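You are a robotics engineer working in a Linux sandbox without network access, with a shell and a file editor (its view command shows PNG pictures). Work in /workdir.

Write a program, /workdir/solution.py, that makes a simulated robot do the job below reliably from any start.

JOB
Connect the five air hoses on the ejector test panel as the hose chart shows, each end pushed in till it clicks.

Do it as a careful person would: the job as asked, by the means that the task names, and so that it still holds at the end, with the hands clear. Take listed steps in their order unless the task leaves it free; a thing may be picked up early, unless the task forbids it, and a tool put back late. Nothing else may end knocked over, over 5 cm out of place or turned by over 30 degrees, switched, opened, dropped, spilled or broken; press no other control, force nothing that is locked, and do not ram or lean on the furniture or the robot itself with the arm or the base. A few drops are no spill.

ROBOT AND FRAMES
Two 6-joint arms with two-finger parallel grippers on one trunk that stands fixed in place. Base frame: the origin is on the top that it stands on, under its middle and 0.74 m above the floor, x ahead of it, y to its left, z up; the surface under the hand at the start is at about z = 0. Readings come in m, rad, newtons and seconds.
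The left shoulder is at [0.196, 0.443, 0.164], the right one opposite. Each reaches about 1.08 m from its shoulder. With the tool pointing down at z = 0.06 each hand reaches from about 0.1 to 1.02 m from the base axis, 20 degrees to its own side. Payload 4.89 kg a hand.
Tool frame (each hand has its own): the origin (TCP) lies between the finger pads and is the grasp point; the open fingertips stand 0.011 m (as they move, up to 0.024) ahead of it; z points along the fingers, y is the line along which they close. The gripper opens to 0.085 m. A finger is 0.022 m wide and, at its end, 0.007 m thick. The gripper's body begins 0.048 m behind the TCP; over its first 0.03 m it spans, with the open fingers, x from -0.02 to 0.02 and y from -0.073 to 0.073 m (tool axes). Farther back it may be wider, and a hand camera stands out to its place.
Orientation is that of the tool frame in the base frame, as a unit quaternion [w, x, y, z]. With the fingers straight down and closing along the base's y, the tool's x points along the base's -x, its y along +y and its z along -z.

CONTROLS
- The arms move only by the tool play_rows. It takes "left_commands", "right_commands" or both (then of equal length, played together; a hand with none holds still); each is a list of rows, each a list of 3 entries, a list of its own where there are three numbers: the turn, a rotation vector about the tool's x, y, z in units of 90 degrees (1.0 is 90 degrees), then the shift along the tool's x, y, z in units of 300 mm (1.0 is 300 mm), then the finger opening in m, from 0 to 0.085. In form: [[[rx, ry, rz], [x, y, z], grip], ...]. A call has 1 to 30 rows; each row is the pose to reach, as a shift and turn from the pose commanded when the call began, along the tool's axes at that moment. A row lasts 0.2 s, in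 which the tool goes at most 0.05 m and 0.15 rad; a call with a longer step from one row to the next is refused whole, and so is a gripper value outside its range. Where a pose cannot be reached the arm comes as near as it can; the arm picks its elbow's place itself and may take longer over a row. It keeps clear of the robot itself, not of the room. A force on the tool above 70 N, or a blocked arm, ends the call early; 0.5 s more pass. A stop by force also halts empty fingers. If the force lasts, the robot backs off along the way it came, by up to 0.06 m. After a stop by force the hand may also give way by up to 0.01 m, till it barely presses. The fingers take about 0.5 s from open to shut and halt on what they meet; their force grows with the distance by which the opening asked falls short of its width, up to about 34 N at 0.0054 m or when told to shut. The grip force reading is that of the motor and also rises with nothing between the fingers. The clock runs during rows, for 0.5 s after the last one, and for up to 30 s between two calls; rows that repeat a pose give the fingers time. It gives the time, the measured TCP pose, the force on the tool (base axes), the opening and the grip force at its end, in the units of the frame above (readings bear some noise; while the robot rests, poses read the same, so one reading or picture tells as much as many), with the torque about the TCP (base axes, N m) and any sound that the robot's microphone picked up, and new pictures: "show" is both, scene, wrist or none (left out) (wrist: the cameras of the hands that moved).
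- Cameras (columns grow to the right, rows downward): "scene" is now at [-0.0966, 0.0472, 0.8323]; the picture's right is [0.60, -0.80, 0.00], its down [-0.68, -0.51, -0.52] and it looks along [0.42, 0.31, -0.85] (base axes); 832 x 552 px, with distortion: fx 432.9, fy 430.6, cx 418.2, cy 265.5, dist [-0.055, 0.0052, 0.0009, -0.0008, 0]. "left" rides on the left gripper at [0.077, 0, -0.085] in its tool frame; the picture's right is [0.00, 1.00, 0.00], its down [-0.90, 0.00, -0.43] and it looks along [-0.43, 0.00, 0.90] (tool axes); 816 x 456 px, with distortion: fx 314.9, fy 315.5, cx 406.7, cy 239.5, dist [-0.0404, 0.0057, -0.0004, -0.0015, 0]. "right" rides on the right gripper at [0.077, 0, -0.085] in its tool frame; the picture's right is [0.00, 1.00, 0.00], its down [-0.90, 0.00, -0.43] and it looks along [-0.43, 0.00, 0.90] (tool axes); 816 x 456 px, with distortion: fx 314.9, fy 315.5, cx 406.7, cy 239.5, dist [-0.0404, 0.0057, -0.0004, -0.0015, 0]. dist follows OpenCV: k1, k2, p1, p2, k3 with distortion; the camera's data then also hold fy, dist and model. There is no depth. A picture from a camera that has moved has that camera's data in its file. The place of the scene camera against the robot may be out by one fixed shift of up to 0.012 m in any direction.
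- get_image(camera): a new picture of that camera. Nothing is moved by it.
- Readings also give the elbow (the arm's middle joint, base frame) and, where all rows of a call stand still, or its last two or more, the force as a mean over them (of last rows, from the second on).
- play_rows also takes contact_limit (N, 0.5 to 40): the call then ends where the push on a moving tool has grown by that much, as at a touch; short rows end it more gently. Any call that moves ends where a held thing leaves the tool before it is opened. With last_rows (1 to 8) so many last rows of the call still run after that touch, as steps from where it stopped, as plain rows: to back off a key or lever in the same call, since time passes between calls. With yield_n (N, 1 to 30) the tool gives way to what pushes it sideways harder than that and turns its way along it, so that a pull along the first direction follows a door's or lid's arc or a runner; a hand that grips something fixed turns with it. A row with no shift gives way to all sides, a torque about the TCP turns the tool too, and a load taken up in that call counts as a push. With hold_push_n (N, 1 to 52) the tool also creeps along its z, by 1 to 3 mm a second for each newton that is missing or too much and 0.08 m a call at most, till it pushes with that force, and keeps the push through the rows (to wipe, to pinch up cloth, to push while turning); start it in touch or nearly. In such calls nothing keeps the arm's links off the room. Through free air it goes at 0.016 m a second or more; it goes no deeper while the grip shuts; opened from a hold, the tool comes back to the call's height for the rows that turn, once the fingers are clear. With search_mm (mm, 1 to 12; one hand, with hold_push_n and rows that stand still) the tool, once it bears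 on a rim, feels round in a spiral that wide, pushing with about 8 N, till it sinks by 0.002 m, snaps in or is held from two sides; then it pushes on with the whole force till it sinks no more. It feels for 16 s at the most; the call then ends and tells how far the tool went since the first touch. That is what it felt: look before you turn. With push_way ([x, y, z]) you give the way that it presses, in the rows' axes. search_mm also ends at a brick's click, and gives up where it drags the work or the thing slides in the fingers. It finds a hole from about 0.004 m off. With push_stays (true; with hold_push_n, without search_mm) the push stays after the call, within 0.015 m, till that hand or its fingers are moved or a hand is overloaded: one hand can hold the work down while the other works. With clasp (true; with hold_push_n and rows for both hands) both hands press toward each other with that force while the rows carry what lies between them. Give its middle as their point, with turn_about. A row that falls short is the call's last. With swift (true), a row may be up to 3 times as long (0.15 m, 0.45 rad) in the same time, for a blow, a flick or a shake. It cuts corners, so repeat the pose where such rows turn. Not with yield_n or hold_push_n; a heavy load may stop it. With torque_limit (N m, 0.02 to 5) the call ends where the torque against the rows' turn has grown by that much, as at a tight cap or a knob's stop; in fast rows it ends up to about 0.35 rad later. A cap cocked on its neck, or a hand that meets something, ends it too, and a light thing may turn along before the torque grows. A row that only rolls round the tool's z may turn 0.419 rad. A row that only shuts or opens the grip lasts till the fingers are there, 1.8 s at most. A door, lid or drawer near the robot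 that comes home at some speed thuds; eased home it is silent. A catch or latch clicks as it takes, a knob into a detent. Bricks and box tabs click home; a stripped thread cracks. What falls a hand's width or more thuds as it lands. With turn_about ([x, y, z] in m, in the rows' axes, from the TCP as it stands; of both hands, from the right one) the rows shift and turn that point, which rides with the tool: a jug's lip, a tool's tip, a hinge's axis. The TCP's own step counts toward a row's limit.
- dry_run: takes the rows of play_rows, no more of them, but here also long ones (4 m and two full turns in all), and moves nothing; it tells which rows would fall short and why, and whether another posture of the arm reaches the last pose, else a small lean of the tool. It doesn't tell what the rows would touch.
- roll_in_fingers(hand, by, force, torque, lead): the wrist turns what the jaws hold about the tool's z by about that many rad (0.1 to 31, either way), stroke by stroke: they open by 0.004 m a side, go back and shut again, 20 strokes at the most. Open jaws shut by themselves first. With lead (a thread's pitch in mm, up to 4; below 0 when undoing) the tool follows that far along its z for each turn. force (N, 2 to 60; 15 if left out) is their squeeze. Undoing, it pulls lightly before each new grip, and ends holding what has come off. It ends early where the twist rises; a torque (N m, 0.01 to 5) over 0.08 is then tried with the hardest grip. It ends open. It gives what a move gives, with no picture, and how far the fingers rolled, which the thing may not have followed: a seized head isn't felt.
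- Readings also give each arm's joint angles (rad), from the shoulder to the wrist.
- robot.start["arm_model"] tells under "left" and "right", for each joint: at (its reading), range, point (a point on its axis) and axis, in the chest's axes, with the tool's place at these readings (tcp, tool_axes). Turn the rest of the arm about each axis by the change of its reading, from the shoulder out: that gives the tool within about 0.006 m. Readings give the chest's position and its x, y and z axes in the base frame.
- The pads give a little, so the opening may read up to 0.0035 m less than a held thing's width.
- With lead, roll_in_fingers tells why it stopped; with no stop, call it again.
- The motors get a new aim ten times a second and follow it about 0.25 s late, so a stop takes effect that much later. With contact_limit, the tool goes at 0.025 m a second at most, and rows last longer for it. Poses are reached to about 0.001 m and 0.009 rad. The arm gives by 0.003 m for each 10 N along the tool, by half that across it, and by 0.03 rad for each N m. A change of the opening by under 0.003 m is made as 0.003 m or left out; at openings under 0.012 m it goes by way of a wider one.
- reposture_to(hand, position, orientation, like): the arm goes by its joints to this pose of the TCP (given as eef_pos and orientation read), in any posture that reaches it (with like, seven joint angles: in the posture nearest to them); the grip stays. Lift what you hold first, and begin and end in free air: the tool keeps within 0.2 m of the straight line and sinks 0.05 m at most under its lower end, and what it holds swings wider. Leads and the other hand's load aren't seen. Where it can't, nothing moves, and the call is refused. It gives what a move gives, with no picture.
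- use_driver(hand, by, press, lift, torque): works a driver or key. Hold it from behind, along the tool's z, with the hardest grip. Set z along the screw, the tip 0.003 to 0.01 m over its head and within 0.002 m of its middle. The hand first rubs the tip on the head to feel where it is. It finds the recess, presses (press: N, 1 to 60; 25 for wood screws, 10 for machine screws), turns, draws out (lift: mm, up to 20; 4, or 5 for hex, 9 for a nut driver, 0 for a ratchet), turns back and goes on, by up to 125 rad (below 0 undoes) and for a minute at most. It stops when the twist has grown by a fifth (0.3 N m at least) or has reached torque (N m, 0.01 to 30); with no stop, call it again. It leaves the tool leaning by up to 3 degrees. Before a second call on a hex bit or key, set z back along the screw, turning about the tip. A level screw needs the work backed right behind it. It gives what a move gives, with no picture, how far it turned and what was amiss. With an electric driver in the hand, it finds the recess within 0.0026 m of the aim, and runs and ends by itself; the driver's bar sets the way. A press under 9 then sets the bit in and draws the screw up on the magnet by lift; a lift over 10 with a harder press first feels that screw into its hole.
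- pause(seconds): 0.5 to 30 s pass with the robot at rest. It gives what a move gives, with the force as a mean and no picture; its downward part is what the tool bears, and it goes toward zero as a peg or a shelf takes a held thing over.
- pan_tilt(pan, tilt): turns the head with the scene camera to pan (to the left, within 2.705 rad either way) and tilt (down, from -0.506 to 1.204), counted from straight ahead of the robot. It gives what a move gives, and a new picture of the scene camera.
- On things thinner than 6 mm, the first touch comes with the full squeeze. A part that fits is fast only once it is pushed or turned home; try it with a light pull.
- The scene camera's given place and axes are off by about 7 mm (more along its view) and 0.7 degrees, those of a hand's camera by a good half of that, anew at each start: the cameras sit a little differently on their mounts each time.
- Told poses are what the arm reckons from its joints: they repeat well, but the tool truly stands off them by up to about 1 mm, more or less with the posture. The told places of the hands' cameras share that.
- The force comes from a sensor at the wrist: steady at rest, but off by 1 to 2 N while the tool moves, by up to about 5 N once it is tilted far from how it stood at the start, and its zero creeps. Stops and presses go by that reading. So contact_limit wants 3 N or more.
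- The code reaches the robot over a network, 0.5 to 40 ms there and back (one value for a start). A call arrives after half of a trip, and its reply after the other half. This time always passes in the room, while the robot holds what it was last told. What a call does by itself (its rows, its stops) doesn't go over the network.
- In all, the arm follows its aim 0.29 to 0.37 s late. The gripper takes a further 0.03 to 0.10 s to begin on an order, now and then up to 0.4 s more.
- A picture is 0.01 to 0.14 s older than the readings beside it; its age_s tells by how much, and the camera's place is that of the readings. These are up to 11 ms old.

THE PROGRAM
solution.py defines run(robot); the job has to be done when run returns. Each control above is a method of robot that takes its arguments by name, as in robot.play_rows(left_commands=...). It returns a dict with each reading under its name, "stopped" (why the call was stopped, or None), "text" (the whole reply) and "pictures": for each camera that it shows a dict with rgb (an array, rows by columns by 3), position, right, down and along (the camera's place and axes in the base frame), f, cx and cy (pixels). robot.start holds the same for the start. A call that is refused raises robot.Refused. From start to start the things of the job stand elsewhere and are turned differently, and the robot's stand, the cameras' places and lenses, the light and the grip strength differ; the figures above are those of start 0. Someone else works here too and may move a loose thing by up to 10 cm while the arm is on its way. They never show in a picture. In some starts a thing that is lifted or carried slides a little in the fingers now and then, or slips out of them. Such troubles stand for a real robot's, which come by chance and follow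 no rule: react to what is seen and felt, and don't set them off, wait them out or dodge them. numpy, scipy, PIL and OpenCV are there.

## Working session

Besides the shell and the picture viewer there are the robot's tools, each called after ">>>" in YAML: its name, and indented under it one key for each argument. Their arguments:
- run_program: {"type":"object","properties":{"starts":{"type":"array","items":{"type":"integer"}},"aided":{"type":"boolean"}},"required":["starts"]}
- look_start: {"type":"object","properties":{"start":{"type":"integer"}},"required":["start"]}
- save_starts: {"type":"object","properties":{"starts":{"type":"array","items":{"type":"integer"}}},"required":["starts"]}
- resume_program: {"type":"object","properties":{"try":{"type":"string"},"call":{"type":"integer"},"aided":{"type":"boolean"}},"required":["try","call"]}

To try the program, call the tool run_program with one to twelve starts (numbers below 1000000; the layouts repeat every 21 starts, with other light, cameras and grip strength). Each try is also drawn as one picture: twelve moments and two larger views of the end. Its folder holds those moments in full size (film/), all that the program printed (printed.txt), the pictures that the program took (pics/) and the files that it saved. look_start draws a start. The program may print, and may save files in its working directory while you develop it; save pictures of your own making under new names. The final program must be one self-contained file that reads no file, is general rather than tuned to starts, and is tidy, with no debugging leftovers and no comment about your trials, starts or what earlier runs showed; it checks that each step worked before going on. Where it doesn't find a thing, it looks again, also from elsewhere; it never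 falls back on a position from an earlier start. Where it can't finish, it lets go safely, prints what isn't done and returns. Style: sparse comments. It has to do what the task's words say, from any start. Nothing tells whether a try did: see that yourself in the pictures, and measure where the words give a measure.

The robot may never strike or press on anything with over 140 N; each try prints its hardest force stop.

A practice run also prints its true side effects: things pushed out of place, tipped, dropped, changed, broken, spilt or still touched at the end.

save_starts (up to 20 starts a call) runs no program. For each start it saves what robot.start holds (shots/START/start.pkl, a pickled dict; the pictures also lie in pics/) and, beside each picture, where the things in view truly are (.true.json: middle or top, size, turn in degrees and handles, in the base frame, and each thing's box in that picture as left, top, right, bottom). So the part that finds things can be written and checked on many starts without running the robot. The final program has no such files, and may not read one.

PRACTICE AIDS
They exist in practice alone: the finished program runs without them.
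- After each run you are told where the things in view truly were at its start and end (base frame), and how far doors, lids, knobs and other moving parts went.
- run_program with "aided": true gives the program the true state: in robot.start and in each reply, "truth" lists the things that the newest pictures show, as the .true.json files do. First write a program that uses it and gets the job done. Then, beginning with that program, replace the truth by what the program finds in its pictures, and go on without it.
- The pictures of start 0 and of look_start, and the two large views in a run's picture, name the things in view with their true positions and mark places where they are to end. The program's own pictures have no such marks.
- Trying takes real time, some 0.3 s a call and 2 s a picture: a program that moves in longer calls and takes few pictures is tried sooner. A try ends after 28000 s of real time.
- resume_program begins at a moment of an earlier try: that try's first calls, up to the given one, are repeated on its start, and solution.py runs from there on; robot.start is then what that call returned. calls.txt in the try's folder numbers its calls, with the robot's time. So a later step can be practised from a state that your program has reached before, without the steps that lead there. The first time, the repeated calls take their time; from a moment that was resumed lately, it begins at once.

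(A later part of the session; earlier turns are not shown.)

```bash
cd /workdir; cat src/a_geom.py src/b_arm.py src/c_view.py
```

```text
"""Connects the five air hoses of the ejector test panel, with the left arm and its camera."""
import collections
import copy
import functools
import itertools

import cv2
import numpy as np
from scipy import ndimage
from scipy.optimize import least_squares
from scipy.sparse import coo_matrix
from scipy.sparse.csgraph import dijkstra
from scipy.spatial import cKDTree
from scipy.spatial.transform import Rotation

UP = np.array([0.0, 0.0, 1.0])

# The panel's frame lies on the table under port P, x toward the chart.
PORTS = {
    "P": (0.0, 0.0, 0.060), "AIR": (0.023, 0.085, 0.0645),
    "1A": (-0.05, 0.024, 0.060), "LEFT OUT": (-0.025, 0.135, 0.054),
    "2A": (-0.05, -0.024, 0.060), "RIGHT OUT": (-0.025, -0.135, 0.054),
    "1B": (-0.1, 0.024, 0.060), "LEFT BACK": (-0.095, 0.135, 0.054),
    "2B": (-0.1, -0.024, 0.060), "RIGHT BACK": (-0.095, -0.135, 0.054),
}

Hose = collections.namedtuple("Hose", "colour ports")
End = collections.namedtuple("End", "colour centre axis")

# Places along a hose end, from its middle toward its tip.
TIP, FRONT, CHAMFER, REAR, FERRULE = 0.018, 0.008, -0.016, -0.019, -0.025
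SLEEVE_R, HOSE_R, HOSE_LENGTH, HOME_DEPTH = 0.0065, 0.003, 0.22, 0.009


def dot(a, b):
    return (a * b).sum(-1)


def norm(v):
    return np.linalg.norm(v, axis=-1)


def unit(v):
    v = np.asarray(v, float)
    return v / np.maximum(norm(v), 1e-12)[..., None]


def across(v, axis):
    return unit(v - axis * dot(v, axis)[..., None])


def heading(angle):
    return np.stack([np.cos(angle), np.sin(angle), np.zeros_like(angle)], -1)


def azimuth(v):
    return np.arctan2(v[..., 1], v[..., 0])


def wrap(angle):
    return (angle + np.pi) % (2 * np.pi) - np.pi


def rotation(vector):
    return Rotation.from_rotvec(vector).as_matrix()


def turned_about(points, angles):
    return points @ rotation(np.outer(angles, UP)).swapaxes(1, 2)


def turn_between(R0, R1):
    return Rotation.from_matrix(R0.T @ R1).as_rotvec()


def axes(x, z):
    return np.stack([x, np.cross(z, x), z], -1)


def chain(poses, step, turn):
    """Short steps through poses; the first pose is left out."""
    steps = []
    for (p0, R0), (p1, R1) in zip(poses, poses[1:]):
        d = turn_between(R0, R1)
        n = max(1, int(np.ceil(max(norm(p1 - p0) / step, norm(d) / turn))))
        steps += [(p0 + (p1 - p0) * k / n, R0 @ rotation(d * k / n)) for k in range(1, n + 1)]
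    return steps


def to_segment(points, a, b):
    d = b - a
    t = np.clip(dot(points - a, d) / np.maximum(dot(d, d), 1e-12), 0, 1)
    return norm(points - a - d * t[..., None])


# ---------------------------------------------------------------- the left arm

BASE = np.array([0.06, 0.42, 0.164])
UPPER_ARM, FOREARM, WRIST_SIDE, WRIST, HAND = 0.425, 0.392, 0.134, 0.1, 0.2421
JOINT_LOW = np.array([-2.2, -0.85, 0.3, -1.05, 0.35, -3.0])
JOINT_HIGH = np.array([1.25, 1.7, 2.8, 4.65, 2.8, 3.0])
CAMERA_AT = np.array([0.077, 0.0, -0.085])
CAMERA_LEAN = 0.445
FINGERTIP, FINGER_HALF = 0.024, 0.011


def links(q):
    q = np.asarray(q, float)
    out, side = heading(-q[..., 0]), heading(-q[..., 0] - np.pi / 2)

    def lean(a):
        return out * np.sin(a)[..., None] + UP * np.cos(a)[..., None]

    elbow = BASE + UPPER_ARM * lean(q[..., 1])
    wrist1 = elbow + FOREARM * lean(q[..., 1] + q[..., 2])
    pitch = q[..., 1] + q[..., 2] - q[..., 3]
    u = lean(pitch + np.pi / 2)
    z = side * np.cos(q[..., 4:5]) - lean(pitch) * np.sin(q[..., 4:5])
    x = np.cross(z, u) * np.sin(q[..., 5:6]) - u * np.cos(q[..., 5:6])
    wrist2 = wrist1 + WRIST_SIDE * side
    return {"side": side, "u": u, "elbow": elbow, "wrist1": wrist1, "wrist2": wrist2,
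            "p": wrist2 + WRIST * u + HAND * z, "R": axes(x, z)}


def forward(q):
    parts = links(q)
    return parts["p"], parts["R"]


def inverse(p, R):
    """Joint angles for poses; NaN where a pose is out of reach."""
    x, z = R[..., 0], R[..., 2]
    w = p - HAND * z - BASE
    reach = norm(w[..., :2])
    with np.errstate(invalid="ignore", divide="ignore"):
        yaw = azimuth(w) + np.arcsin(WRIST_SIDE / reach)
        out, side = heading(yaw), heading(yaw - np.pi / 2)
        pitch = np.arctan2(-dot(z, out), -z[..., 2])
        u = out * np.cos(pitch)[..., None] - UP * np.sin(pitch)[..., None]
        v = w - WRIST * u
        bend = np.arccos((dot(v, out) ** 2 + v[..., 2] ** 2 - UPPER_ARM ** 2 - FOREARM ** 2)
                         / (2 * UPPER_ARM * FOREARM))
        lift = np.arctan2(dot(v, out), v[..., 2]) - np.arctan2(
            FOREARM * np.sin(bend), UPPER_ARM + FOREARM * np.cos(bend))
        q = np.stack([-yaw, lift, bend, wrap(lift + bend - pitch - 1.8) + 1.8,
                      np.arccos(np.clip(dot(z, side), -1, 1)),
                      np.arctan2(dot(x, np.cross(z, u)), -dot(x, u))], -1)
        good = ((q > JOINT_LOW) & (q < JOINT_HIGH)).all(-1) & (reach > 0.175)
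    return np.where(good[..., None], q, np.nan)


def hand_balls(opening):
    """Balls (x, y, z, radius) that cover the hand; the first twelve are the pads."""
    h = opening / 2
    tip = FINGERTIP - 0.013 * (max(opening - 0.02, 0) / 0.065) ** 2
    balls = [(x, s * (h + 0.0035), tip - z, 0.0037)
             for z in (0.003, 0.017, 0.033) for s in (-1, 1) for x in (-0.008, 0.008)]
    for s in (-1, 1):
        balls += [(0, s * (h + 0.01), tip - 0.028, 0.01), (0, s * (h + 0.014), tip - 0.046, 0.015),
                  (0, s * (h / 2 + 0.034), -0.04, 0.016), (0, s * 0.052, -0.06, 0.017),
                  (0, s * 0.05, -0.08, 0.016), (0, s * 0.014, -0.045, 0.021), (0, s * 0.02, -0.075, 0.026)]
    balls += [(0, 0, z, 0.041) for z in (-0.11, -0.14, -0.17)]
    balls += [(0.083, 0, -0.096, 0.021), (0.058, 0, -0.115, 0.014),
              (-0.05, 0, -0.1, 0.021), (-0.05, 0, -0.117, 0.021)]
    return np.array(balls)


def body_balls(parts, opening):
    """Centres and radii of balls over the hand, then the wrist (nine), then the rest of the arm."""
    side, u, z, elbow = parts["side"], parts["u"], parts["R"][..., 2], parts["elbow"]
    rods = [(parts["p"] - 0.2 * z, parts["p"] - 0.262 * z, 0.046, 3),
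            (parts["wrist2"] - 0.025 * u, parts["wrist2"] + 0.06 * u, 0.046, 3),
            (parts["wrist1"] - 0.02 * side, parts["wrist1"] + 0.09 * side, 0.046, 3),
            (parts["wrist1"], elbow, 0.046, 7), (elbow, elbow + 0.15 * side, 0.066, 3)]
    hand = hand_balls(opening)
    arm = np.stack([a + (b - a) * t for a, b, _, n in rods for t in np.linspace(0, 1, n)], -2)
    return (np.concatenate([parts["p"][..., None, :] + hand[:, :3] @ parts["R"].swapaxes(-1, -2), arm], -2),
            np.r_[hand[:, 3], [r for _, _, r, n in rods for _ in range(n)]])


def to_upper_arm(points, parts):
    """Distance from the base, the shoulder and the upper arm."""
    side, elbow = parts["side"][..., None, :], parts["elbow"][..., None, :]
    return np.minimum(np.minimum(to_segment(points, BASE + 0.138 * side, elbow + 0.138 * side) - 0.052,
                                 to_segment(points, BASE, BASE + 0.15 * side) - 0.065),
                      to_segment(points, BASE * [1, 1, 0], BASE + 0.02 * UP) - 0.075)


# ---------------------------------------------------------------- the room

# Boxes in the panel's frame: x from, x to, y from, y to, top.
PANEL_BOXES = [
    (-0.156, 0.053, -0.179, 0.179, 0.009), (-0.135, 0.02, -0.048, 0.048, 0.047),
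    (-0.138, -0.01, 0.12, 0.15, 0.041), (-0.138, -0.01, -0.15, -0.12, 0.041),
    (-0.14, -0.125, 0.113, 0.157, 0.041), (-0.14, -0.125, -0.157, -0.113, 0.041),
    (0.003, 0.043, 0.065, 0.105, 0.052), (0.04, 0.075, 0.075, 0.095, 0.04),
]
TRAY_BOX = (-0.3, 0.08, -0.9, -0.495, 0.07)
LEFT_WALL, BACK_WALL = 0.396, 0.38
CHART_FOOT, CHART_HALF, CHART_TOP, CHART_LEAN, CHART_SCALE = 0.172, 0.23, 0.268, 0.6, 1.11


class Room:
    def __init__(self, origin, yaw=0.0):
        self.origin, self.yaw = np.asarray(origin, float), yaw
        self.R = rotation(UP * yaw)
        self.plugged = {}
        self.hoses = {}
        self.swing_limit = -np.pi

    def with_hose(self, points):
        """The same room, in which the shoulder may not swing into a hose that will lie along points."""
        first_joint = np.arange(JOINT_LOW[0], JOINT_HIGH[0], 0.02)
        gap = to_segment(points, BASE, BASE + 0.158 * heading(-first_joint[:, None] - np.pi / 2)).min(1)
        room = copy.copy(self)
        if gap.min() < 0.047:
            room.swing_limit = first_joint[gap < 0.066].max(initial=self.swing_limit)
        return room

    def without(self, hose):
        room = copy.copy(self)
        room.plugged = {port: colour for port, colour in self.plugged.items() if port not in hose.ports}
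        room.hoses = {other: points for other, points in self.hoses.items() if other != hose}
        return room

    def place(self, local):
        return self.origin + np.asarray(local) @ self.R.T

    def local(self, points):
        return (points - self.origin) @ self.R

    def port(self, name):
        return self.place(PORTS[name])

    def to_panel(self, points, plugs=True):
        v = self.local(points)
        x, y, z = v[..., 0], v[..., 1], v[..., 2]
        best = np.full(x.shape, 1.0)
        for x0, x1, y0, y1, top in PANEL_BOXES + [TRAY_BOX]:
            dx, dy = np.maximum(x0 - x, x - x1), np.maximum(y0 - y, y - y1)
            best = np.minimum(best, outside(dx, dy, z - top))
        for name, (px, py, top) in PORTS.items():
            r = np.hypot(x - px, y - py)
            best = np.minimum(best, outside(r - 0.0085, z - top))
            if plugs and name in self.plugged:
                best = np.minimum(best, outside(r - SLEEVE_R, z - top - 0.034))
        return best

    def to_walls(self, points):
        v = self.local(points)
        x, y, z = v[..., 0], v[..., 1], v[..., 2]
        face = (CHART_FOOT - x) * np.cos(CHART_LEAN) + z * np.sin(CHART_LEAN)
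        chart = np.maximum(outside(face, np.abs(y) - CHART_HALF), z - CHART_TOP)
        mast = outside(np.hypot(points[..., 0] + 0.02, points[..., 1]) - 0.11, points[..., 2] - 0.95)
        return np.minimum.reduce([chart, mast, LEFT_WALL - y, BACK_WALL - x])

    def clearance(self, q, opening):
        """Room to spare, beyond each part's margin, for each row of joint angles."""
        q = np.asarray(q, float)
        result = np.full(q.shape[:-1], -1.0)
        valid = ~np.isnan(q).any(-1)
        if not valid.any():
            return result
        parts = links(q[valid])
        centres, radii = body_balls(parts, opening)
        n = len(hand_balls(opening))
        margin = np.r_[np.full(12, 0.001), np.full(n - 12, 0.003), np.full(len(radii) - n, 0.01)]
        table = centres[..., 2] - self.origin[2] - radii
        table[:, :12] = np.where(table[:, :12] > 0.0008, 0.05, table[:, :12])
        spare = np.minimum(np.minimum(self.to_panel(centres), self.to_walls(centres) - 0.003) - radii, table)
        own = to_upper_arm(centres[:, :n + 9], parts) - radii[:n + 9]
        fore = to_segment(centres[:, :n], parts["elbow"][:, None], parts["wrist1"][:, None]) - 0.045 - radii[:n]
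        result[valid] = np.minimum.reduce([(spare - margin).min(1), own.min(1) - 0.022, fore.min(1) - 0.012,
                                           0.16 * (q[valid][:, 0] - self.swing_limit)])
        return result

    def to_hoses(self, points, hoses=None):
        cloud = np.concatenate([np.full((1, 3), 9.0), *(self.hoses.values() if hoses is None else hoses)])
        return np.minimum(cKDTree(cloud).query(points, distance_upper_bound=0.1)[0], 0.1) - HOSE_R

    def brushing(self, q, opening, hoses=None, shoulder=True):
        """How far the arm would come into the margin around the hoses."""
        parts = links(np.nan_to_num(q))
        centres, radii = body_balls(parts, opening)
        depth = (radii[:-10] + 0.004 - self.to_hoses(centres[..., :-10, :], hoses)).max(-1)
        return np.maximum(depth, self.shouldering(np.nan_to_num(q)[..., 0], hoses) if shoulder else 0)

    def shouldering(self, first_joint, hoses=None):
        return np.maximum(0.038 - 0.5 * self.to_hoses(BASE + 0.15 * heading(-first_joint - np.pi / 2), hoses), 0)

    def route(self, start, goal, opening, floor=0.0):
        """A free path in joint space, with the TCP above floor; None if there is none."""
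        slack = min(0.0, *self.clearance(np.array([start, goal]), opening)) - 1e-4
        low = min(floor, forward(start)[0][2], forward(goal)[0][2]) - 0.01

        def free(a, b):
            q = np.linspace(a, b, int(np.abs(b - a).max() / 0.04) + 2)
            return (forward(q)[0][:, 2].min() >= low and self.clearance(q, opening).min() >= slack
                    and self.brushing(q, opening, shoulder=False).max() <= touch)

        touch = self.brushing(np.array([start, goal]), opening, shoulder=False).max() + 0.002
        if free(start, goal):
            return [start, goal]
        random = np.random.default_rng(0)
        for spread in np.linspace(0.1, 0.9, 300):
            vias = [start + (goal - start) * t + random.normal(0, spread, 6) * [0.6, 0.6, 0.6, 1, 0.6, 0.6]
                    for t in ([0.5] if random.random() < 0.5 else [0.2, 0.8])]
            path = [start] + [np.clip(v, JOINT_LOW, JOINT_HIGH) for v in vias] + [goal]
            if all(free(a, b) for a, b in zip(path, path[1:])):
                return path
        return None


def outside(*gaps):
    """Signed distance from a body, given the signed gaps to its perpendicular faces."""
    return np.sqrt(sum(np.maximum(g, 0) ** 2 for g in gaps)) + np.minimum(np.maximum.reduce(gaps), 0)


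def camera_pose(eye, target, away, above=0.0):
    """The tool pose whose camera looks from eye at target, with the fingers toward away."""
    along = unit(np.asarray(target, float) - eye)
    down = across(np.asarray(away, float), along)
    c, s = np.cos(CAMERA_LEAN - above), np.sin(CAMERA_LEAN - above)
    R = axes(-along * s - down * c, along * c - down * s)
    return eye - R @ CAMERA_AT, R


# ---------------------------------------------------------------- moving

class Arm:
    def __init__(self, robot, room):
        self.robot, self.room = robot, room
        self.reply = robot.start
        self.aim = self.pose
        self.grip = min(self.width, 0.085)
        self.mount = np.zeros(6)
        self.heard, self.trail, self.idle = set(), [], []

    @property
    def pose(self):
        w, x, y, z = self.reply["left_orientation"]
        return np.array(self.reply["left_eef_pos"]), Rotation.from_quat([x, y, z, w]).as_matrix()

    @property
    def joints(self):
        return np.delete(self.reply["left_joint angles"], 2)

    @property
    def width(self):
        return self.reply["left_grip_width"]

    @property
    def force(self):
        return np.array(self.reply.get("left_mean force", self.reply["left_contact_force"]))

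    @property
    def load(self):
        """The force, less the part that readings with an idle hand put down to its orientation."""
        terms = np.array([np.r_[R.ravel(), 1] for R, _ in self.idle])
        gains = np.linalg.solve(terms.T @ terms + 0.05 * np.eye(10), terms.T @ [force for _, force in self.idle])
        return self.force - np.r_[self.pose[1].ravel(), 1] @ gains

    def listen(self, reply):
        self.reply = reply
        self.heard |= {sound for text in reply["text"].split("\n") if text.startswith("heard")
                       for sound in ("snap", "pop") if sound in text}

    def play(self, poses, grip=None, hold=0, loaded=False, **options):
        """Runs through poses; False if the arm was stopped or fell short."""
        if grip is not None:
            self.grip = grip
        poses = chain([self.aim] + (poses or [self.aim]), 0.048, 0.145)
        poses += poses[-1:] * hold
        for first in range(0, len(poses), 30):
            part = poses[first:first + 30]
            p0, R0 = self.aim
            rows = [[(turn_between(R0, R) / (np.pi / 2)).tolist(), (R0.T @ (p - p0) / 0.3).tolist(), self.grip]
                    for p, R in part]
            self.listen(self.robot.play_rows(left_commands=rows, **options))
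            self.aim = part[-1]
            p, R = self.pose
            astray = norm(p - self.aim[0]) > 0.004 or norm(turn_between(R, self.aim[1])) > 0.025
            if self.reply["stopped"] or (astray and not loaded):
                self.aim = self.pose
                self.trail += part[:np.argmin([norm(at - p) + 0.1 * norm(turn_between(turned, R)) for at, turned in part])]
                return False
            self.trail += part
        return True

    def follow(self, poses, limit, carry_on=lambda: True):
        """Like play, but gently and in short calls, with a check after each."""
        path = chain([self.aim] + poses, 0.03, 0.13)
        return all(self.play(path[k:k + 6], contact_limit=limit) and carry_on() for k in range(0, len(path), 6))

    def move(self, p, R=None, step=0.03, turn=0.1, **options):
        return self.play(chain([self.aim, (p, self.aim[1] if R is None else R)], step, turn), **options)

    def settle(self, p, R):
        """Takes out what is left between the aim and the reached pose."""
        for _ in range(2):
            at, turned = self.pose
            if norm(at - p) < 0.0005 and norm(turn_between(turned, R)) < 0.007:
                break
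            self.aim = self.pose
            self.move(p, R, hold=2)

    def travel(self, p, R, floor=0.0, speed=1.0, grip=None, hold=1):
        """Goes to a pose by a free path."""
        goal = inverse(p, R)
        for _ in range(3):
            opening = max(self.width, self.grip if grip is None else grip) if self.grip else self.width
            path = None if np.isnan(goal).any() else self.room.route(self.joints, goal, opening, floor)
            if path is None:
                return False
            q = np.concatenate([np.linspace(a, b, 200) for a, b in zip(path, path[1:])])
            at, turned = forward(q)
            cost = np.maximum.reduce([
                norm(np.diff(at, axis=0)) / 0.042, np.abs(np.diff(q, axis=0)).max(1) / 0.14,
                Rotation.from_matrix(turned[:-1].swapaxes(1, 2) @ turned[1:]).magnitude() / 0.125]) / speed
            total = np.r_[0, np.cumsum(cost)]
            picks = np.searchsorted(total, np.linspace(0, total[-1], int(total[-1]) + 2)[1:-1])
            if self.play([(at[i], turned[i]) for i in picks] + [(p, R)], grip=grip, hold=hold):
                return True
        return False

    def look(self):
        return View(self.robot.get_image(camera="left")["pictures"]["left"], self.mount, self.pose, self.width)


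# ---------------------------------------------------------------- pictures

class View:
    def __init__(self, picture, mount, pose, opening):
        self.rgb, self.pose, self.opening = picture["rgb"], pose, opening
        self.told = (np.array(picture["position"], float), Rotation.from_matrix(
            np.array([picture["right"], picture["down"], picture["along"]], float).T).as_matrix())
        self.f = picture["f"]
        self.K = np.array([[self.f, 0, picture["cx"]], [0, picture["fy"], picture["cy"]], [0, 0, 1.0]])
        self.dist = np.array(picture["dist"], float)
        self.gray = cv2.GaussianBlur(self.rgb.astype(np.float32).mean(2), (0, 0), 0.6)
        self.masks = {}
        self.remount(mount)

    def remount(self, mount):
        p, R = self.told
        self.eye, self.R = p + R @ mount[:3], R @ rotation(mount[3:6])

    def depth(self, points):
        return (points - self.eye) @ self.R[:, 2]

    def project(self, points):
        c = (points - self.eye) @ self.R
        z = np.maximum(c[..., 2], 1e-3)
        x, y = np.clip(c[..., 0] / z, -2, 2), np.clip(c[..., 1] / z, -2, 2)
        k1, k2, p1, p2, k3 = self.dist
        r2 = x * x + y * y
        radial = 1 + r2 * (k1 + r2 * (k2 + r2 * k3))
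        u = x * radial + 2 * p1 * x * y + p2 * (r2 + 2 * x * x)
        v = y * radial + 2 * p2 * x * y + p1 * (r2 + 2 * y * y)
        return np.stack([self.K[0, 0] * u + self.K[0, 2], self.K[1, 1] * v + self.K[1, 2]], -1)

    def rays(self, pixels):
        flat = cv2.undistortPointsIter(np.asarray(pixels, float).reshape(-1, 1, 2), self.K, self.dist,
                                       None, None, (cv2.TERM_CRITERIA_COUNT, 20, 0)).reshape(-1, 2)
        return unit(np.c_[flat, np.ones(len(flat))] @ self.R.T)

    def hand(self):
        """The pixels that the hand covers."""
        p, R = self.pose
        balls = hand_balls(self.opening)
        shell = (balls[:, None, :3] + (1.15 * balls[:, None, 3:] + 0.001) * directions(40)) @ R.T + p
        covered = np.zeros(self.gray.shape, np.uint8)
        for side, first in ((-1, 12), (1, 19)):
            pad = list(np.flatnonzero(balls[:12, 1] * side > 0))
            for group in (pad, pad[2:] + [first, first + 1], [first + 1, first + 2, first + 3]):
                outline = cv2.convexHull(self.project(shell[group].reshape(-1, 3)).astype(np.int32))
                cv2.fillConvexPoly(covered, outline, 1)
        return covered > 0

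    def balanced(self):
        rgb = cv2.GaussianBlur(self.rgb.astype(np.float32), (0, 0), 0.6)
        lit = rgb[::4, ::4][self.gray[::4, ::4] > 0.8 * np.median(self.gray)] + 1
        return cv2.split(rgb / np.median(lit / lit.mean(1, keepdims=True), 0))

    def stain(self, colour):
        """A picture that is bright where this colour is."""
        r, g, b = self.balanced
        return (r + g) / 2 - b if colour == "yellow" else b - r if colour == "blue" else -self.gray

    def mask(self, colour):
        if colour not in self.masks:
            if colour == "black":
                matt = cv2.morphologyEx(self.gray, cv2.MORPH_OPEN, np.ones((3, 3)))
                around = cv2.morphologyEx(matt, cv2.MORPH_CLOSE, np.ones((55, 55)))
                found = (matt < 0.52 * np.minimum(around, 170)) & ~self.mask("blue") & ~self.mask("yellow")
            else:
                found = self.stain(colour) > (2 * self.gray + 20) * (0.15 if colour == "yellow" else 0.23)
            gloss = np.ones((5, 5) if colour == "black" else (3, 3))
            found = cv2.morphologyEx((found & ~self.hand).astype(np.uint8), cv2.MORPH_CLOSE, gloss)
            self.masks[colour] = found > 0
        return self.masks[colour]

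    def shows(self, colour, points):
        """1 where points have the colour, 0 where they have not, NaN where they are out of sight."""
        u, v = np.moveaxis(np.rint(self.project(points)).astype(int), -1, 0)
        rows, columns = self.gray.shape
        inside = (u >= 0) & (u < columns) & (v >= 0) & (v < rows) & (self.depth(points) > 0.02)
        u, v = u * inside, v * inside
        return np.where(inside & ~self.hand[v, u], self.mask(colour)[v, u], np.nan)


def sample(image, pixels, beyond=np.nan):
    return ndimage.map_coordinates(image, [pixels[..., 1], pixels[..., 0]], order=1, cval=beyond)


def circle(radius, n=16):
    return radius * heading(np.arange(n) * 2 * np.pi / n)


def directions(n):
    z = (2 * np.arange(n) + 1) / n - 1
    return heading(np.arange(n) * 2.39996) * np.sqrt(1 - z * z)[:, None] + UP * z[:, None]


def port_contrast(view, centres):
    """How much each place looks like a dark bore in a bright ring."""
    ring = sample(view.gray, view.project(centres[..., None, :] + circle(0.0055, 8)), 0.0)
    bore = sample(view.gray, view.project(centres[..., None, :] + circle(0.0012, 3)), 255.0)
    low = np.sort(ring, -1)[..., 1]
    return np.clip((low - bore.mean(-1)) / (low + 20), 0, 0.4) / 0.4


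def find_panel(view):
    """The room whose ports match the picture best, or None."""
    xs, ys = np.arange(0.12, 0.56, 0.001), np.arange(0.14, 0.72, 0.001)
    grid = np.stack(np.meshgrid(xs, ys, [0.0], indexing="ij"), -1)[:, :, 0]
    layers = {top: ndimage.gaussian_filter(ndimage.maximum_filter(port_contrast(view, grid + UP * top), 4), 1)
              for top in {p[2] for p in PORTS.values()}}
    best = (0.0, None)
    for yaw in np.arange(-0.3, 0.301, 0.0125):
        total = sum(ndimage.shift(layers[p[2]], -np.round((rotation(UP * yaw) @ p)[:2] / 0.001), order=0)
                    for p in PORTS.values())
        i, j = np.unravel_index(total.argmax(), total.shape)
        if total[i, j] > best[0]:
            best = (total[i, j], Room(grid[i, j], yaw))
    return best[1] if best[0] > 5 else None


def find_bore(view, centre, reach):
    """The pixel of the bore within reach of centre, or None."""
    offsets = np.arange(-reach, reach + 1e-6, 0.0005)
    near = centre + np.stack(np.meshgrid(offsets, offsets, [0.0]), -1).reshape(-1, 3)
    contrast = port_contrast(view, near)
    if contrast.max() < 0.6:
        return None
    centre = near[contrast > 0.9 * contrast.max()].mean(0)
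    radii, spokes = np.arange(0.001, 0.0056, 0.0001), circle(1.0, 24)
    for _ in range(3):
        profile = sample(view.gray, view.project(centre + spokes[:, None] * radii[:, None]))
        if np.isnan(profile).any():
            return None
        dark, bright = profile[:, :4].mean(), profile[:, -8:].mean(1, keepdims=True)
        edge = radii[0] + 0.0001 * np.clip(2.5 - 4 * (profile - dark) / np.maximum(bright - dark, 1), 0, 1).sum(1)
        shift = 2 * (spokes * edge[:, None]).mean(0)
        centre = centre + shift
    return view.project(centre) if np.std(edge - spokes @ shift) < 0.0003 else None


def calibrate(views, room):
    """Fits the camera's mount and the panel's place to the ports in all views."""
    x = np.r_[np.zeros(6), room.origin, room.yaw]
    for reach in (0.009, 0.003):
        seen = [(view, name, find_bore(view, room.port(name), reach)) for view in views for name in PORTS]
        seen = [s for s in seen if s[2] is not None]
        if len(seen) < 20:
            return None

        def misfit(x):
            trial = Room(x[6:9], x[9])
            for view in views:
                view.remount(x[:6])
            errors = [view.project(trial.port(name)) - pixel for view, name, pixel in seen]
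            return np.r_[np.concatenate(errors), x[:3] / 0.02, x[3:6] / 0.03]

        x = least_squares(misfit, x, loss="soft_l1", f_scale=0.4, x_scale=0.001).x
        error, room = np.median(np.abs(misfit(x))), Room(x[6:9], x[9])
    return (x[:6], room) if error < 0.8 else None


def read_chart(view, room):
    """The hoses that the chart draws on its plan of the panel, or None."""
    def on_chart(plan):
        slope = np.array([[np.sin(CHART_LEAN), 0, np.cos(CHART_LEAN)], [0, 1, 0]])
        return view.project(room.place([CHART_FOOT, 0, 0] + plan @ slope))

    ink = np.minimum(cv2.morphologyEx(view.gray, cv2.MORPH_BLACKHAT, np.ones((5, 5))), 20)
    spots = CHART_SCALE * np.array(list(PORTS.values()))[:, :2]
    shifts = np.stack(np.meshgrid(np.arange(0.17, 0.24, 0.001), np.arange(-0.04, 0.04, 0.001)), -1).reshape(-1, 2)
    rings = [sample(ink, on_chart(shifts[:, None, None] + spots[:, None] + circle(r, 16)[:, :2]), 0.0).mean((1, 2))
             for r in (0.0175, 0.021)]
    spots = dict(zip(PORTS, spots + shifts[(rings[0] - rings[1]).argmax()]))
    tints = {colour: view.stain(colour) / (view.gray + 20) for colour in ("yellow", "blue")}
    tints["black"] = -0.3 * np.log(view.gray + 20) - 0.3 * np.abs(tints["blue"])
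    lines = []
    for ports, (colour, tint) in itertools.product(itertools.combinations(PORTS, 2), tints.items()):
        a, b = spots[ports[0]], spots[ports[1]]
        way = unit(b - a)
        points = np.linspace(a + 0.022 * way, b - 0.022 * way, 30)[:, None]
        pixels = on_chart(points + np.outer([-0.009, 0.009, -0.002, 0, 0.002], way[::-1] * [1, -1]))
        values = sample(tint, pixels)[(sample(view.hand.astype(np.float32), pixels) == 0).all(1)]
        if len(values) > 12:
            lines.append((np.percentile(values[:, 2:].max(1) - values[:, :2].max(1), 15), Hose(colour, ports)))
    hoses = []
    for strength, hose in sorted(lines, reverse=True):
        if strength > 0.12 and not any(set(hose.ports) & set(other.ports) for other in hoses):
            hoses.append(hose)
    return hoses if 2 * len(hoses) == len(PORTS) else None
```

```bash
cd /workdir; cat src/d_find.py
```

```text
# ---------------------------------------------------------------- finding hoses

MIDDLE = (FRONT + REAR) / 2
PATCH = np.stack(np.meshgrid(*[np.arange(-0.036, 0.0361, 0.0015)] * 2), -1).reshape(-1, 2)
PATCH = PATCH[norm(PATCH) < 0.036]


def square_to(axis):
    u = across(np.eye(3)[np.abs(axis).argmin()], axis)
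    return np.array([u, np.cross(axis, u)])


def blobs(view, colour):
    """Rays to the thick spots of a colour, with the depth that each would have as a sleeve."""
    thickness = cv2.distanceTransform(view.mask(colour).astype(np.uint8), cv2.DIST_L2, 5)
    peaks = np.argwhere((thickness >= ndimage.maximum_filter(thickness, 9)) & (thickness > 3.8) & (thickness < 30))
    taken, found = np.zeros(thickness.shape, bool), []
    for v, u in sorted(peaks, key=lambda at: -thickness[at[0], at[1]]):
        if taken[v, u]:
            continue
        size = thickness[v, u]
        top, left = max(v - int(3.5 * size), 0), max(u - int(3.5 * size), 0)
        window = np.s_[top:v + int(3.5 * size) + 1, left:u + int(3.5 * size) + 1]
        labels = ndimage.label(thickness[window] > 0.72 * size, np.ones((3, 3)))[0]
        core = labels == labels[v - top, u - left]
        taken[window] |= core
        if core.sum() < 3 * size * size:
            row, column = ndimage.center_of_mass(core)
            found.append((view.rays([left + column, top + row])[0], view.f * SLEEVE_R / size))
    return found


@functools.cache
def stencils():
    """Parts of PATCH (sleeve, hose, around, ahead) for sleeves at 48 turns and 10 slants."""
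    turn, slant = np.divmod(np.arange(480), 10)
    way = heading(turn * np.pi / 24)[:, :2]
    along, aside = way @ PATCH.T, (way[:, ::-1] * [1, -1]) @ PATCH.T
    short, steep = np.cos(slant * np.pi / 18)[:, None], np.sin(slant * np.pi / 18)[:, None]

    def rod(start, stop, radius):
        bulge = steep * np.sqrt(np.maximum(radius ** 2 - aside ** 2, 0))
        return ((np.abs(aside) < radius) & (along > (start - MIDDLE) * short - bulge)
                & (along < (stop - MIDDLE) * short + bulge))

    body = rod(REAR - 0.002, FRONT + 0.002, 0.0082)
    return np.array([rod(REAR + 0.002, FRONT - 0.001, 0.0056), rod(FERRULE - 0.012, FERRULE - 0.002, 0.0025),
                     rod(REAR - 0.005, TIP + 0.003, 0.0125) & ~body & ~rod(-0.06, REAR, 0.0055),
                     rod(FRONT, TIP + 0.012, 0.003) & ~body], np.float32)


def likeness(view, colour, middle, trial_axes):
    """For each axis, how much the picture looks like a sleeve there; NaN if it is out of sight."""
    ray = unit(middle - view.eye)
    plane, parts = square_to(ray), stencils()
    shown = view.shows(colour, middle + PATCH @ plane).astype(np.float32)
    seen = parts @ np.isfinite(shown).astype(np.float32)
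    score = np.array([0.8, 0.2, -1.2, -0.2]) @ (parts @ np.nan_to_num(shown) / np.maximum(seen, 3))
    score[seen[0] < 0.6 * parts[0].sum(1)] = np.nan
    turn = np.rint(azimuth(trial_axes @ plane.T) * 24 / np.pi) % 48
    slant = np.rint(np.arcsin(np.minimum(np.abs(trial_axes @ ray), 1)) * 18 / np.pi)
    return score[(10 * turn + slant).astype(int)]


def outline(view, centre, axis):
    """Points of a sleeve (along, across, across) on its outline in the picture, with their normals."""
    ring = circle(1.0, 32)[:, :2]
    body = np.concatenate([np.c_[np.full(32, s), ring * r] for s, r in (
        (FRONT, SLEEVE_R - 0.0006), (FRONT - 0.0006, SLEEVE_R), (CHAMFER, SLEEVE_R), (REAR, 0.0048))])
    frame = np.vstack([axis, square_to(axis)])
    pixels = view.project(centre + body @ frame)
    hull = cv2.convexHull(pixels.astype(np.float32), returnPoints=False)[:, 0]
    edges = np.roll(pixels[hull], -1, 0) - pixels[hull]
    run = np.r_[0, np.cumsum(norm(edges))]
    spots = np.arange(0, run[-1], max(run[-1] / 70, 1.0))
    k = np.searchsorted(run, spots, "right") - 1
    t = ((spots - run[k]) / norm(edges)[k])[:, None]
    points = body[hull[k]] * (1 - t) + body[np.roll(hull, -1)[k]] * t
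    normals = unit(edges[k][:, ::-1] * [1, -1])
    at = view.project(centre + points @ frame)
    normals *= np.sign(dot(normals, at - pixels.mean(0)))[:, None]
    scale = view.f / view.depth(centre)
    tip, front, rear, tail = view.project(centre + np.outer([TIP, FRONT, REAR, FERRULE - 0.01], axis))
    clear = (to_segment(at, tip, front) > 0.0034 * scale) & (to_segment(at, rear, tail) > 0.005 * scale)
    return points[clear] @ frame, normals[clear]


def fit_end(views, end):
    """Fits a sleeve's outline to the pictures; also gives the share of it that each one confirms."""
    centre, axis = end.centre, end.axis
    stains = [view.stain(end.colour) for view in views]
    for reach in (0.003, 0.002, 0.0015, 0.001, 0.001):
        tilts, slopes, errors, weights, owners = square_to(axis), [], [], [], []
        for index, (view, stain) in enumerate(zip(views, stains)):
            points, normals = outline(view, centre, axis)
            seen = ~np.isnan(view.shows(end.colour, centre + points))
            points, normals = points[seen], normals[seen]
            pixels, scale = view.project(centre + points), view.f / view.depth(centre)
            steps = np.linspace(-1, 1, 31) * max(reach * scale, 2.0)
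            probes = pixels[:, None] + normals[:, None] * steps[:, None]
            drop = np.nan_to_num(sample(stain, probes - 0.6 * normals[:, None])
                                 - sample(stain, probes + 0.6 * normals[:, None]))
            peak = drop.max(1, initial=0)
            top = np.maximum(drop - 0.75 * peak[:, None], 0) + 1e-9
            moves = [np.broadcast_to(e, points.shape) for e in np.eye(3)] + [np.cross(t, points) for t in tilts]
            shifts = [dot(view.project(centre + points + 1e-4 * m) - pixels, normals) / 1e-4 for m in moves]
            slopes.append(np.stack(shifts + [np.full(len(points), k == index) for k in range(len(views))], -1))
            errors.append(top @ steps / top.sum(1))
            weights.append(np.clip(peak / 8 - 0.5, 0, 1))
            owners.append(np.full(len(points), index))
        J, e, w, owners = (np.concatenate(v) for v in (slopes, errors, weights, owners))
        # The unknowns: a shift, a tilt, and how far each picture's blur swells the outline.
        prior = np.diag(np.r_[np.full(3, 1e5), np.full(2, 10.0), np.full(len(views), 1.0)])
        x = np.zeros(len(prior))
        for softness in (3.0, 1.5, 0.8, 0.5, 0.5):
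            robust = w / (1 + ((e - J @ x) / softness) ** 2) ** 2
            x = np.linalg.solve((J.T * robust) @ J + prior, (J.T * robust) @ e)
        centre, axis = centre + x[:3], rotation(x[3:5] @ tilts) @ axis
    agrees = (np.abs(e - J @ x) < 0.6) & (w > 0.5) & (np.abs(x[5 + owners]) < 1.3)
    return End(end.colour, centre, axis), [agrees[owners == i].sum() / max((owners == i).sum(), 25)
                                           for i in range(len(views))]


def judge(views, end):
    middle = end.centre + MIDDLE * end.axis
    return np.array([likeness(view, end.colour, middle, end.axis[None])[0] for view in views])


def has_metal(view, end):
    """Whether the ferrule or the stem shows bright beside a black sleeve."""
    def gray(places):
        points = end.centre + np.outer(places, end.axis)[:, None] + circle(0.0015, 5)[:, :2] @ square_to(end.axis)
        return sample(view.gray, view.project(points), 0.0)

    dark = np.median(gray(np.linspace(CHAMFER, FRONT, 9)))
    return max(gray([-0.021, -0.023]).max(), gray([0.012, 0.015]).max()) > 1.5 * dark + 35


def guess_sleeves(views, colour, room):
    """Places, best first, where a thick spot in one view meets the same colour in the others."""
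    guesses, disc = [], PATCH[norm(PATCH) < 0.0065]
    for view in views:
        for ray, depth in blobs(view, colour):
            points = view.eye + np.outer(np.arange(0.65 * depth, 1.7 * depth, 0.002) / (ray @ view.R[:, 2]), ray)
            possible = ((points[:, 2] > 0.001) & (points[:, 2] < 0.25) & (room.to_panel(points, plugs=False) > 0.002)
                        & (room.to_walls(points) > -0.03) & (norm((points - BASE)[:, :2]) > 0.075))
            support = np.zeros(len(points))
            for other in views:
                toward = unit(points[len(points) // 2] - other.eye)
                if toward @ ray < 0.99 and possible.any():
                    support += np.nan_to_num(other.shows(colour, points[:, None] + disc @ square_to(toward))).mean(1)
            smooth = ndimage.gaussian_filter1d(support, 1.5) * possible
            peaks = np.flatnonzero((smooth >= ndimage.maximum_filter1d(smooth, 15)) & (support > 0.65) & possible)
            guesses += [(smooth[k], points[k]) for k in peaks]
    return [place for _, place in sorted(guesses, key=lambda guess: -guess[0])]


def find_ends(views, colour, room):
    """The hose ends that at least two of the views show."""
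    trial_axes, tried, ends = directions(400), [], []
    for middle in guess_sleeves(views, colour, room):
        if any(norm(middle - e.centre) < 0.016 for e in ends) or any(norm(middle - m) < 0.003 for m in tried):
            continue
        tried.append(middle)
        scores = np.array([likeness(view, colour, middle, trial_axes) for view in views])
        best = np.maximum(np.nan_to_num(scores) - 0.25, 0).sum(0).argmax()
        witnesses = [view for view, score in zip(views, scores[:, best]) if score > 0.35]
        if len(witnesses) < 2:
            continue
        end, shares = fit_end(witnesses, End(colour, middle - MIDDLE * trial_axes[best], trial_axes[best]))
        scores = judge(views, end)
        flipped = End(colour, end.centre + 2 * MIDDLE * end.axis, -end.axis)
        if np.nansum(judge(witnesses, flipped)) > np.nansum(judge(witnesses, end)):
            end, shares = fit_end(witnesses, flipped)
            scores = judge(views, end)
        if (sorted(shares)[-2] > 0.65 and (scores > 0.6).sum() >= max(2, (scores < 0.2).sum())
                and all(norm(end.centre - e.centre) > 0.011 for e in ends)
                and room.to_panel(end.centre, plugs=False) > 0.004
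                and (colour != "black" or sum(has_metal(view, end) for view in witnesses) >= 2)):
            ends.append(end)
    return ends


def arch(one, other, n=24):
    """The line that a hose would take between two ends."""
    a, b = one.centre + FERRULE * one.axis, other.centre + FERRULE * other.axis
    t = np.linspace(0, 1, 200)[:, None]
    for pull in np.arange(0.03, 0.2, 0.005):
        curve = ((1 - t) ** 3 * a + 3 * t * (1 - t) ** 2 * (a - pull * one.axis)
                 + 3 * t * t * (1 - t) * (b - pull * other.axis) + t ** 3 * b)
        run = np.r_[0, np.cumsum(norm(np.diff(curve, axis=0)))]
        if run[-1] > HOSE_LENGTH:
            break
    return curve[np.searchsorted(run, np.linspace(0, 0.999 * run[-1], n))]


def trace(views, root, room):
    """Follows a hose from one end; gives its line, its other end and the share that the pictures confirm."""
    masks = [view.mask(root.colour) for view in views]
    fields = [ndimage.gaussian_filter(ndimage.distance_transform_edt(mask) - ndimage.distance_transform_edt(~mask), 0.7)
              for mask in masks]

    def strays(points, radius):
        inside = np.array([np.where(np.isnan(view.shows(root.colour, points)), np.nan,
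                                    sample(field, view.project(points)) * view.depth(points) / view.f)
                           for view, field in zip(views, fields)])
        return np.where(inside > radius + 0.005, np.nan, np.clip(radius - inside, 0, 0.005))

    bends = np.vstack([0 * UP, 0.13 * directions(14), 0.3 * directions(22), 0.55 * directions(22)])
    radii = [HOSE_R] * 24 + [0.004, SLEEVE_R, 0.004]
    lines, ways, costs = (root.centre + FERRULE * root.axis)[None, None], -root.axis[None], np.zeros(1)
    for radius in radii:
        turned = unit(ways[:, None] + bends)
        points = lines[:, -1:] + HOSE_LENGTH / 24 * turned
        stiffness, weight = (60, 1) if radius == HOSE_R else (200, 2)
        total = costs[:, None] + stiffness * (1 - dot(turned, ways[:, None])) + weight * (
            np.nan_to_num(strays(points, radius), nan=0.0024) ** 2 / 0.0022 ** 2).sum(0)
        total += 3 * (np.minimum(points[..., 2], room.to_panel(points, plugs=False)) < 0)
        order = np.argsort(total, axis=None)[:6000]
        cells = np.rint(np.c_[points.reshape(-1, 3)[order] / 0.002, turned.reshape(-1, 3)[order] / 0.25])
        keep = order[np.sort(np.unique(cells, axis=0, return_index=True)[1])[:500]]
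        parent, bend = np.divmod(keep, len(bends))
        lines = np.concatenate([lines[parent], points[parent, bend][:, None]], 1)
        ways, costs = turned[parent, bend], total[parent, bend]
    best = lines[0]
    axis = unit(best[-1] - best[-4])
    confirmed = (strays(best[1:], np.array(radii)) < 0.003).sum(0) >= 2
    fine = np.stack([np.interp(np.linspace(0, 24, 73), np.arange(25), v) for v in best[:25].T], -1)
    return fine, End(root.colour, best[-4] - FERRULE * axis, axis), confirmed.mean()


def lying_hoses(views, room):
    """Points of the table that hoses cover."""
    grid = np.stack(np.meshgrid(np.arange(-0.38, 0.36, 0.002), np.arange(-0.49, 0.4, 0.002), [0.004]), -1)
    points = room.place(grid.reshape(-1, 3))
    points = points[(room.to_panel(points) > 0) & (room.to_walls(points) > 0)]
    covered = np.zeros(len(points), bool)
    for colour in ("yellow", "blue", "black"):
        shown = np.array([view.shows(colour, points) for view in views])
        covered |= (shown == 1).sum(0) >= np.maximum(2, 2 * (shown == 0).sum(0) + 1)
    return points[covered]
```

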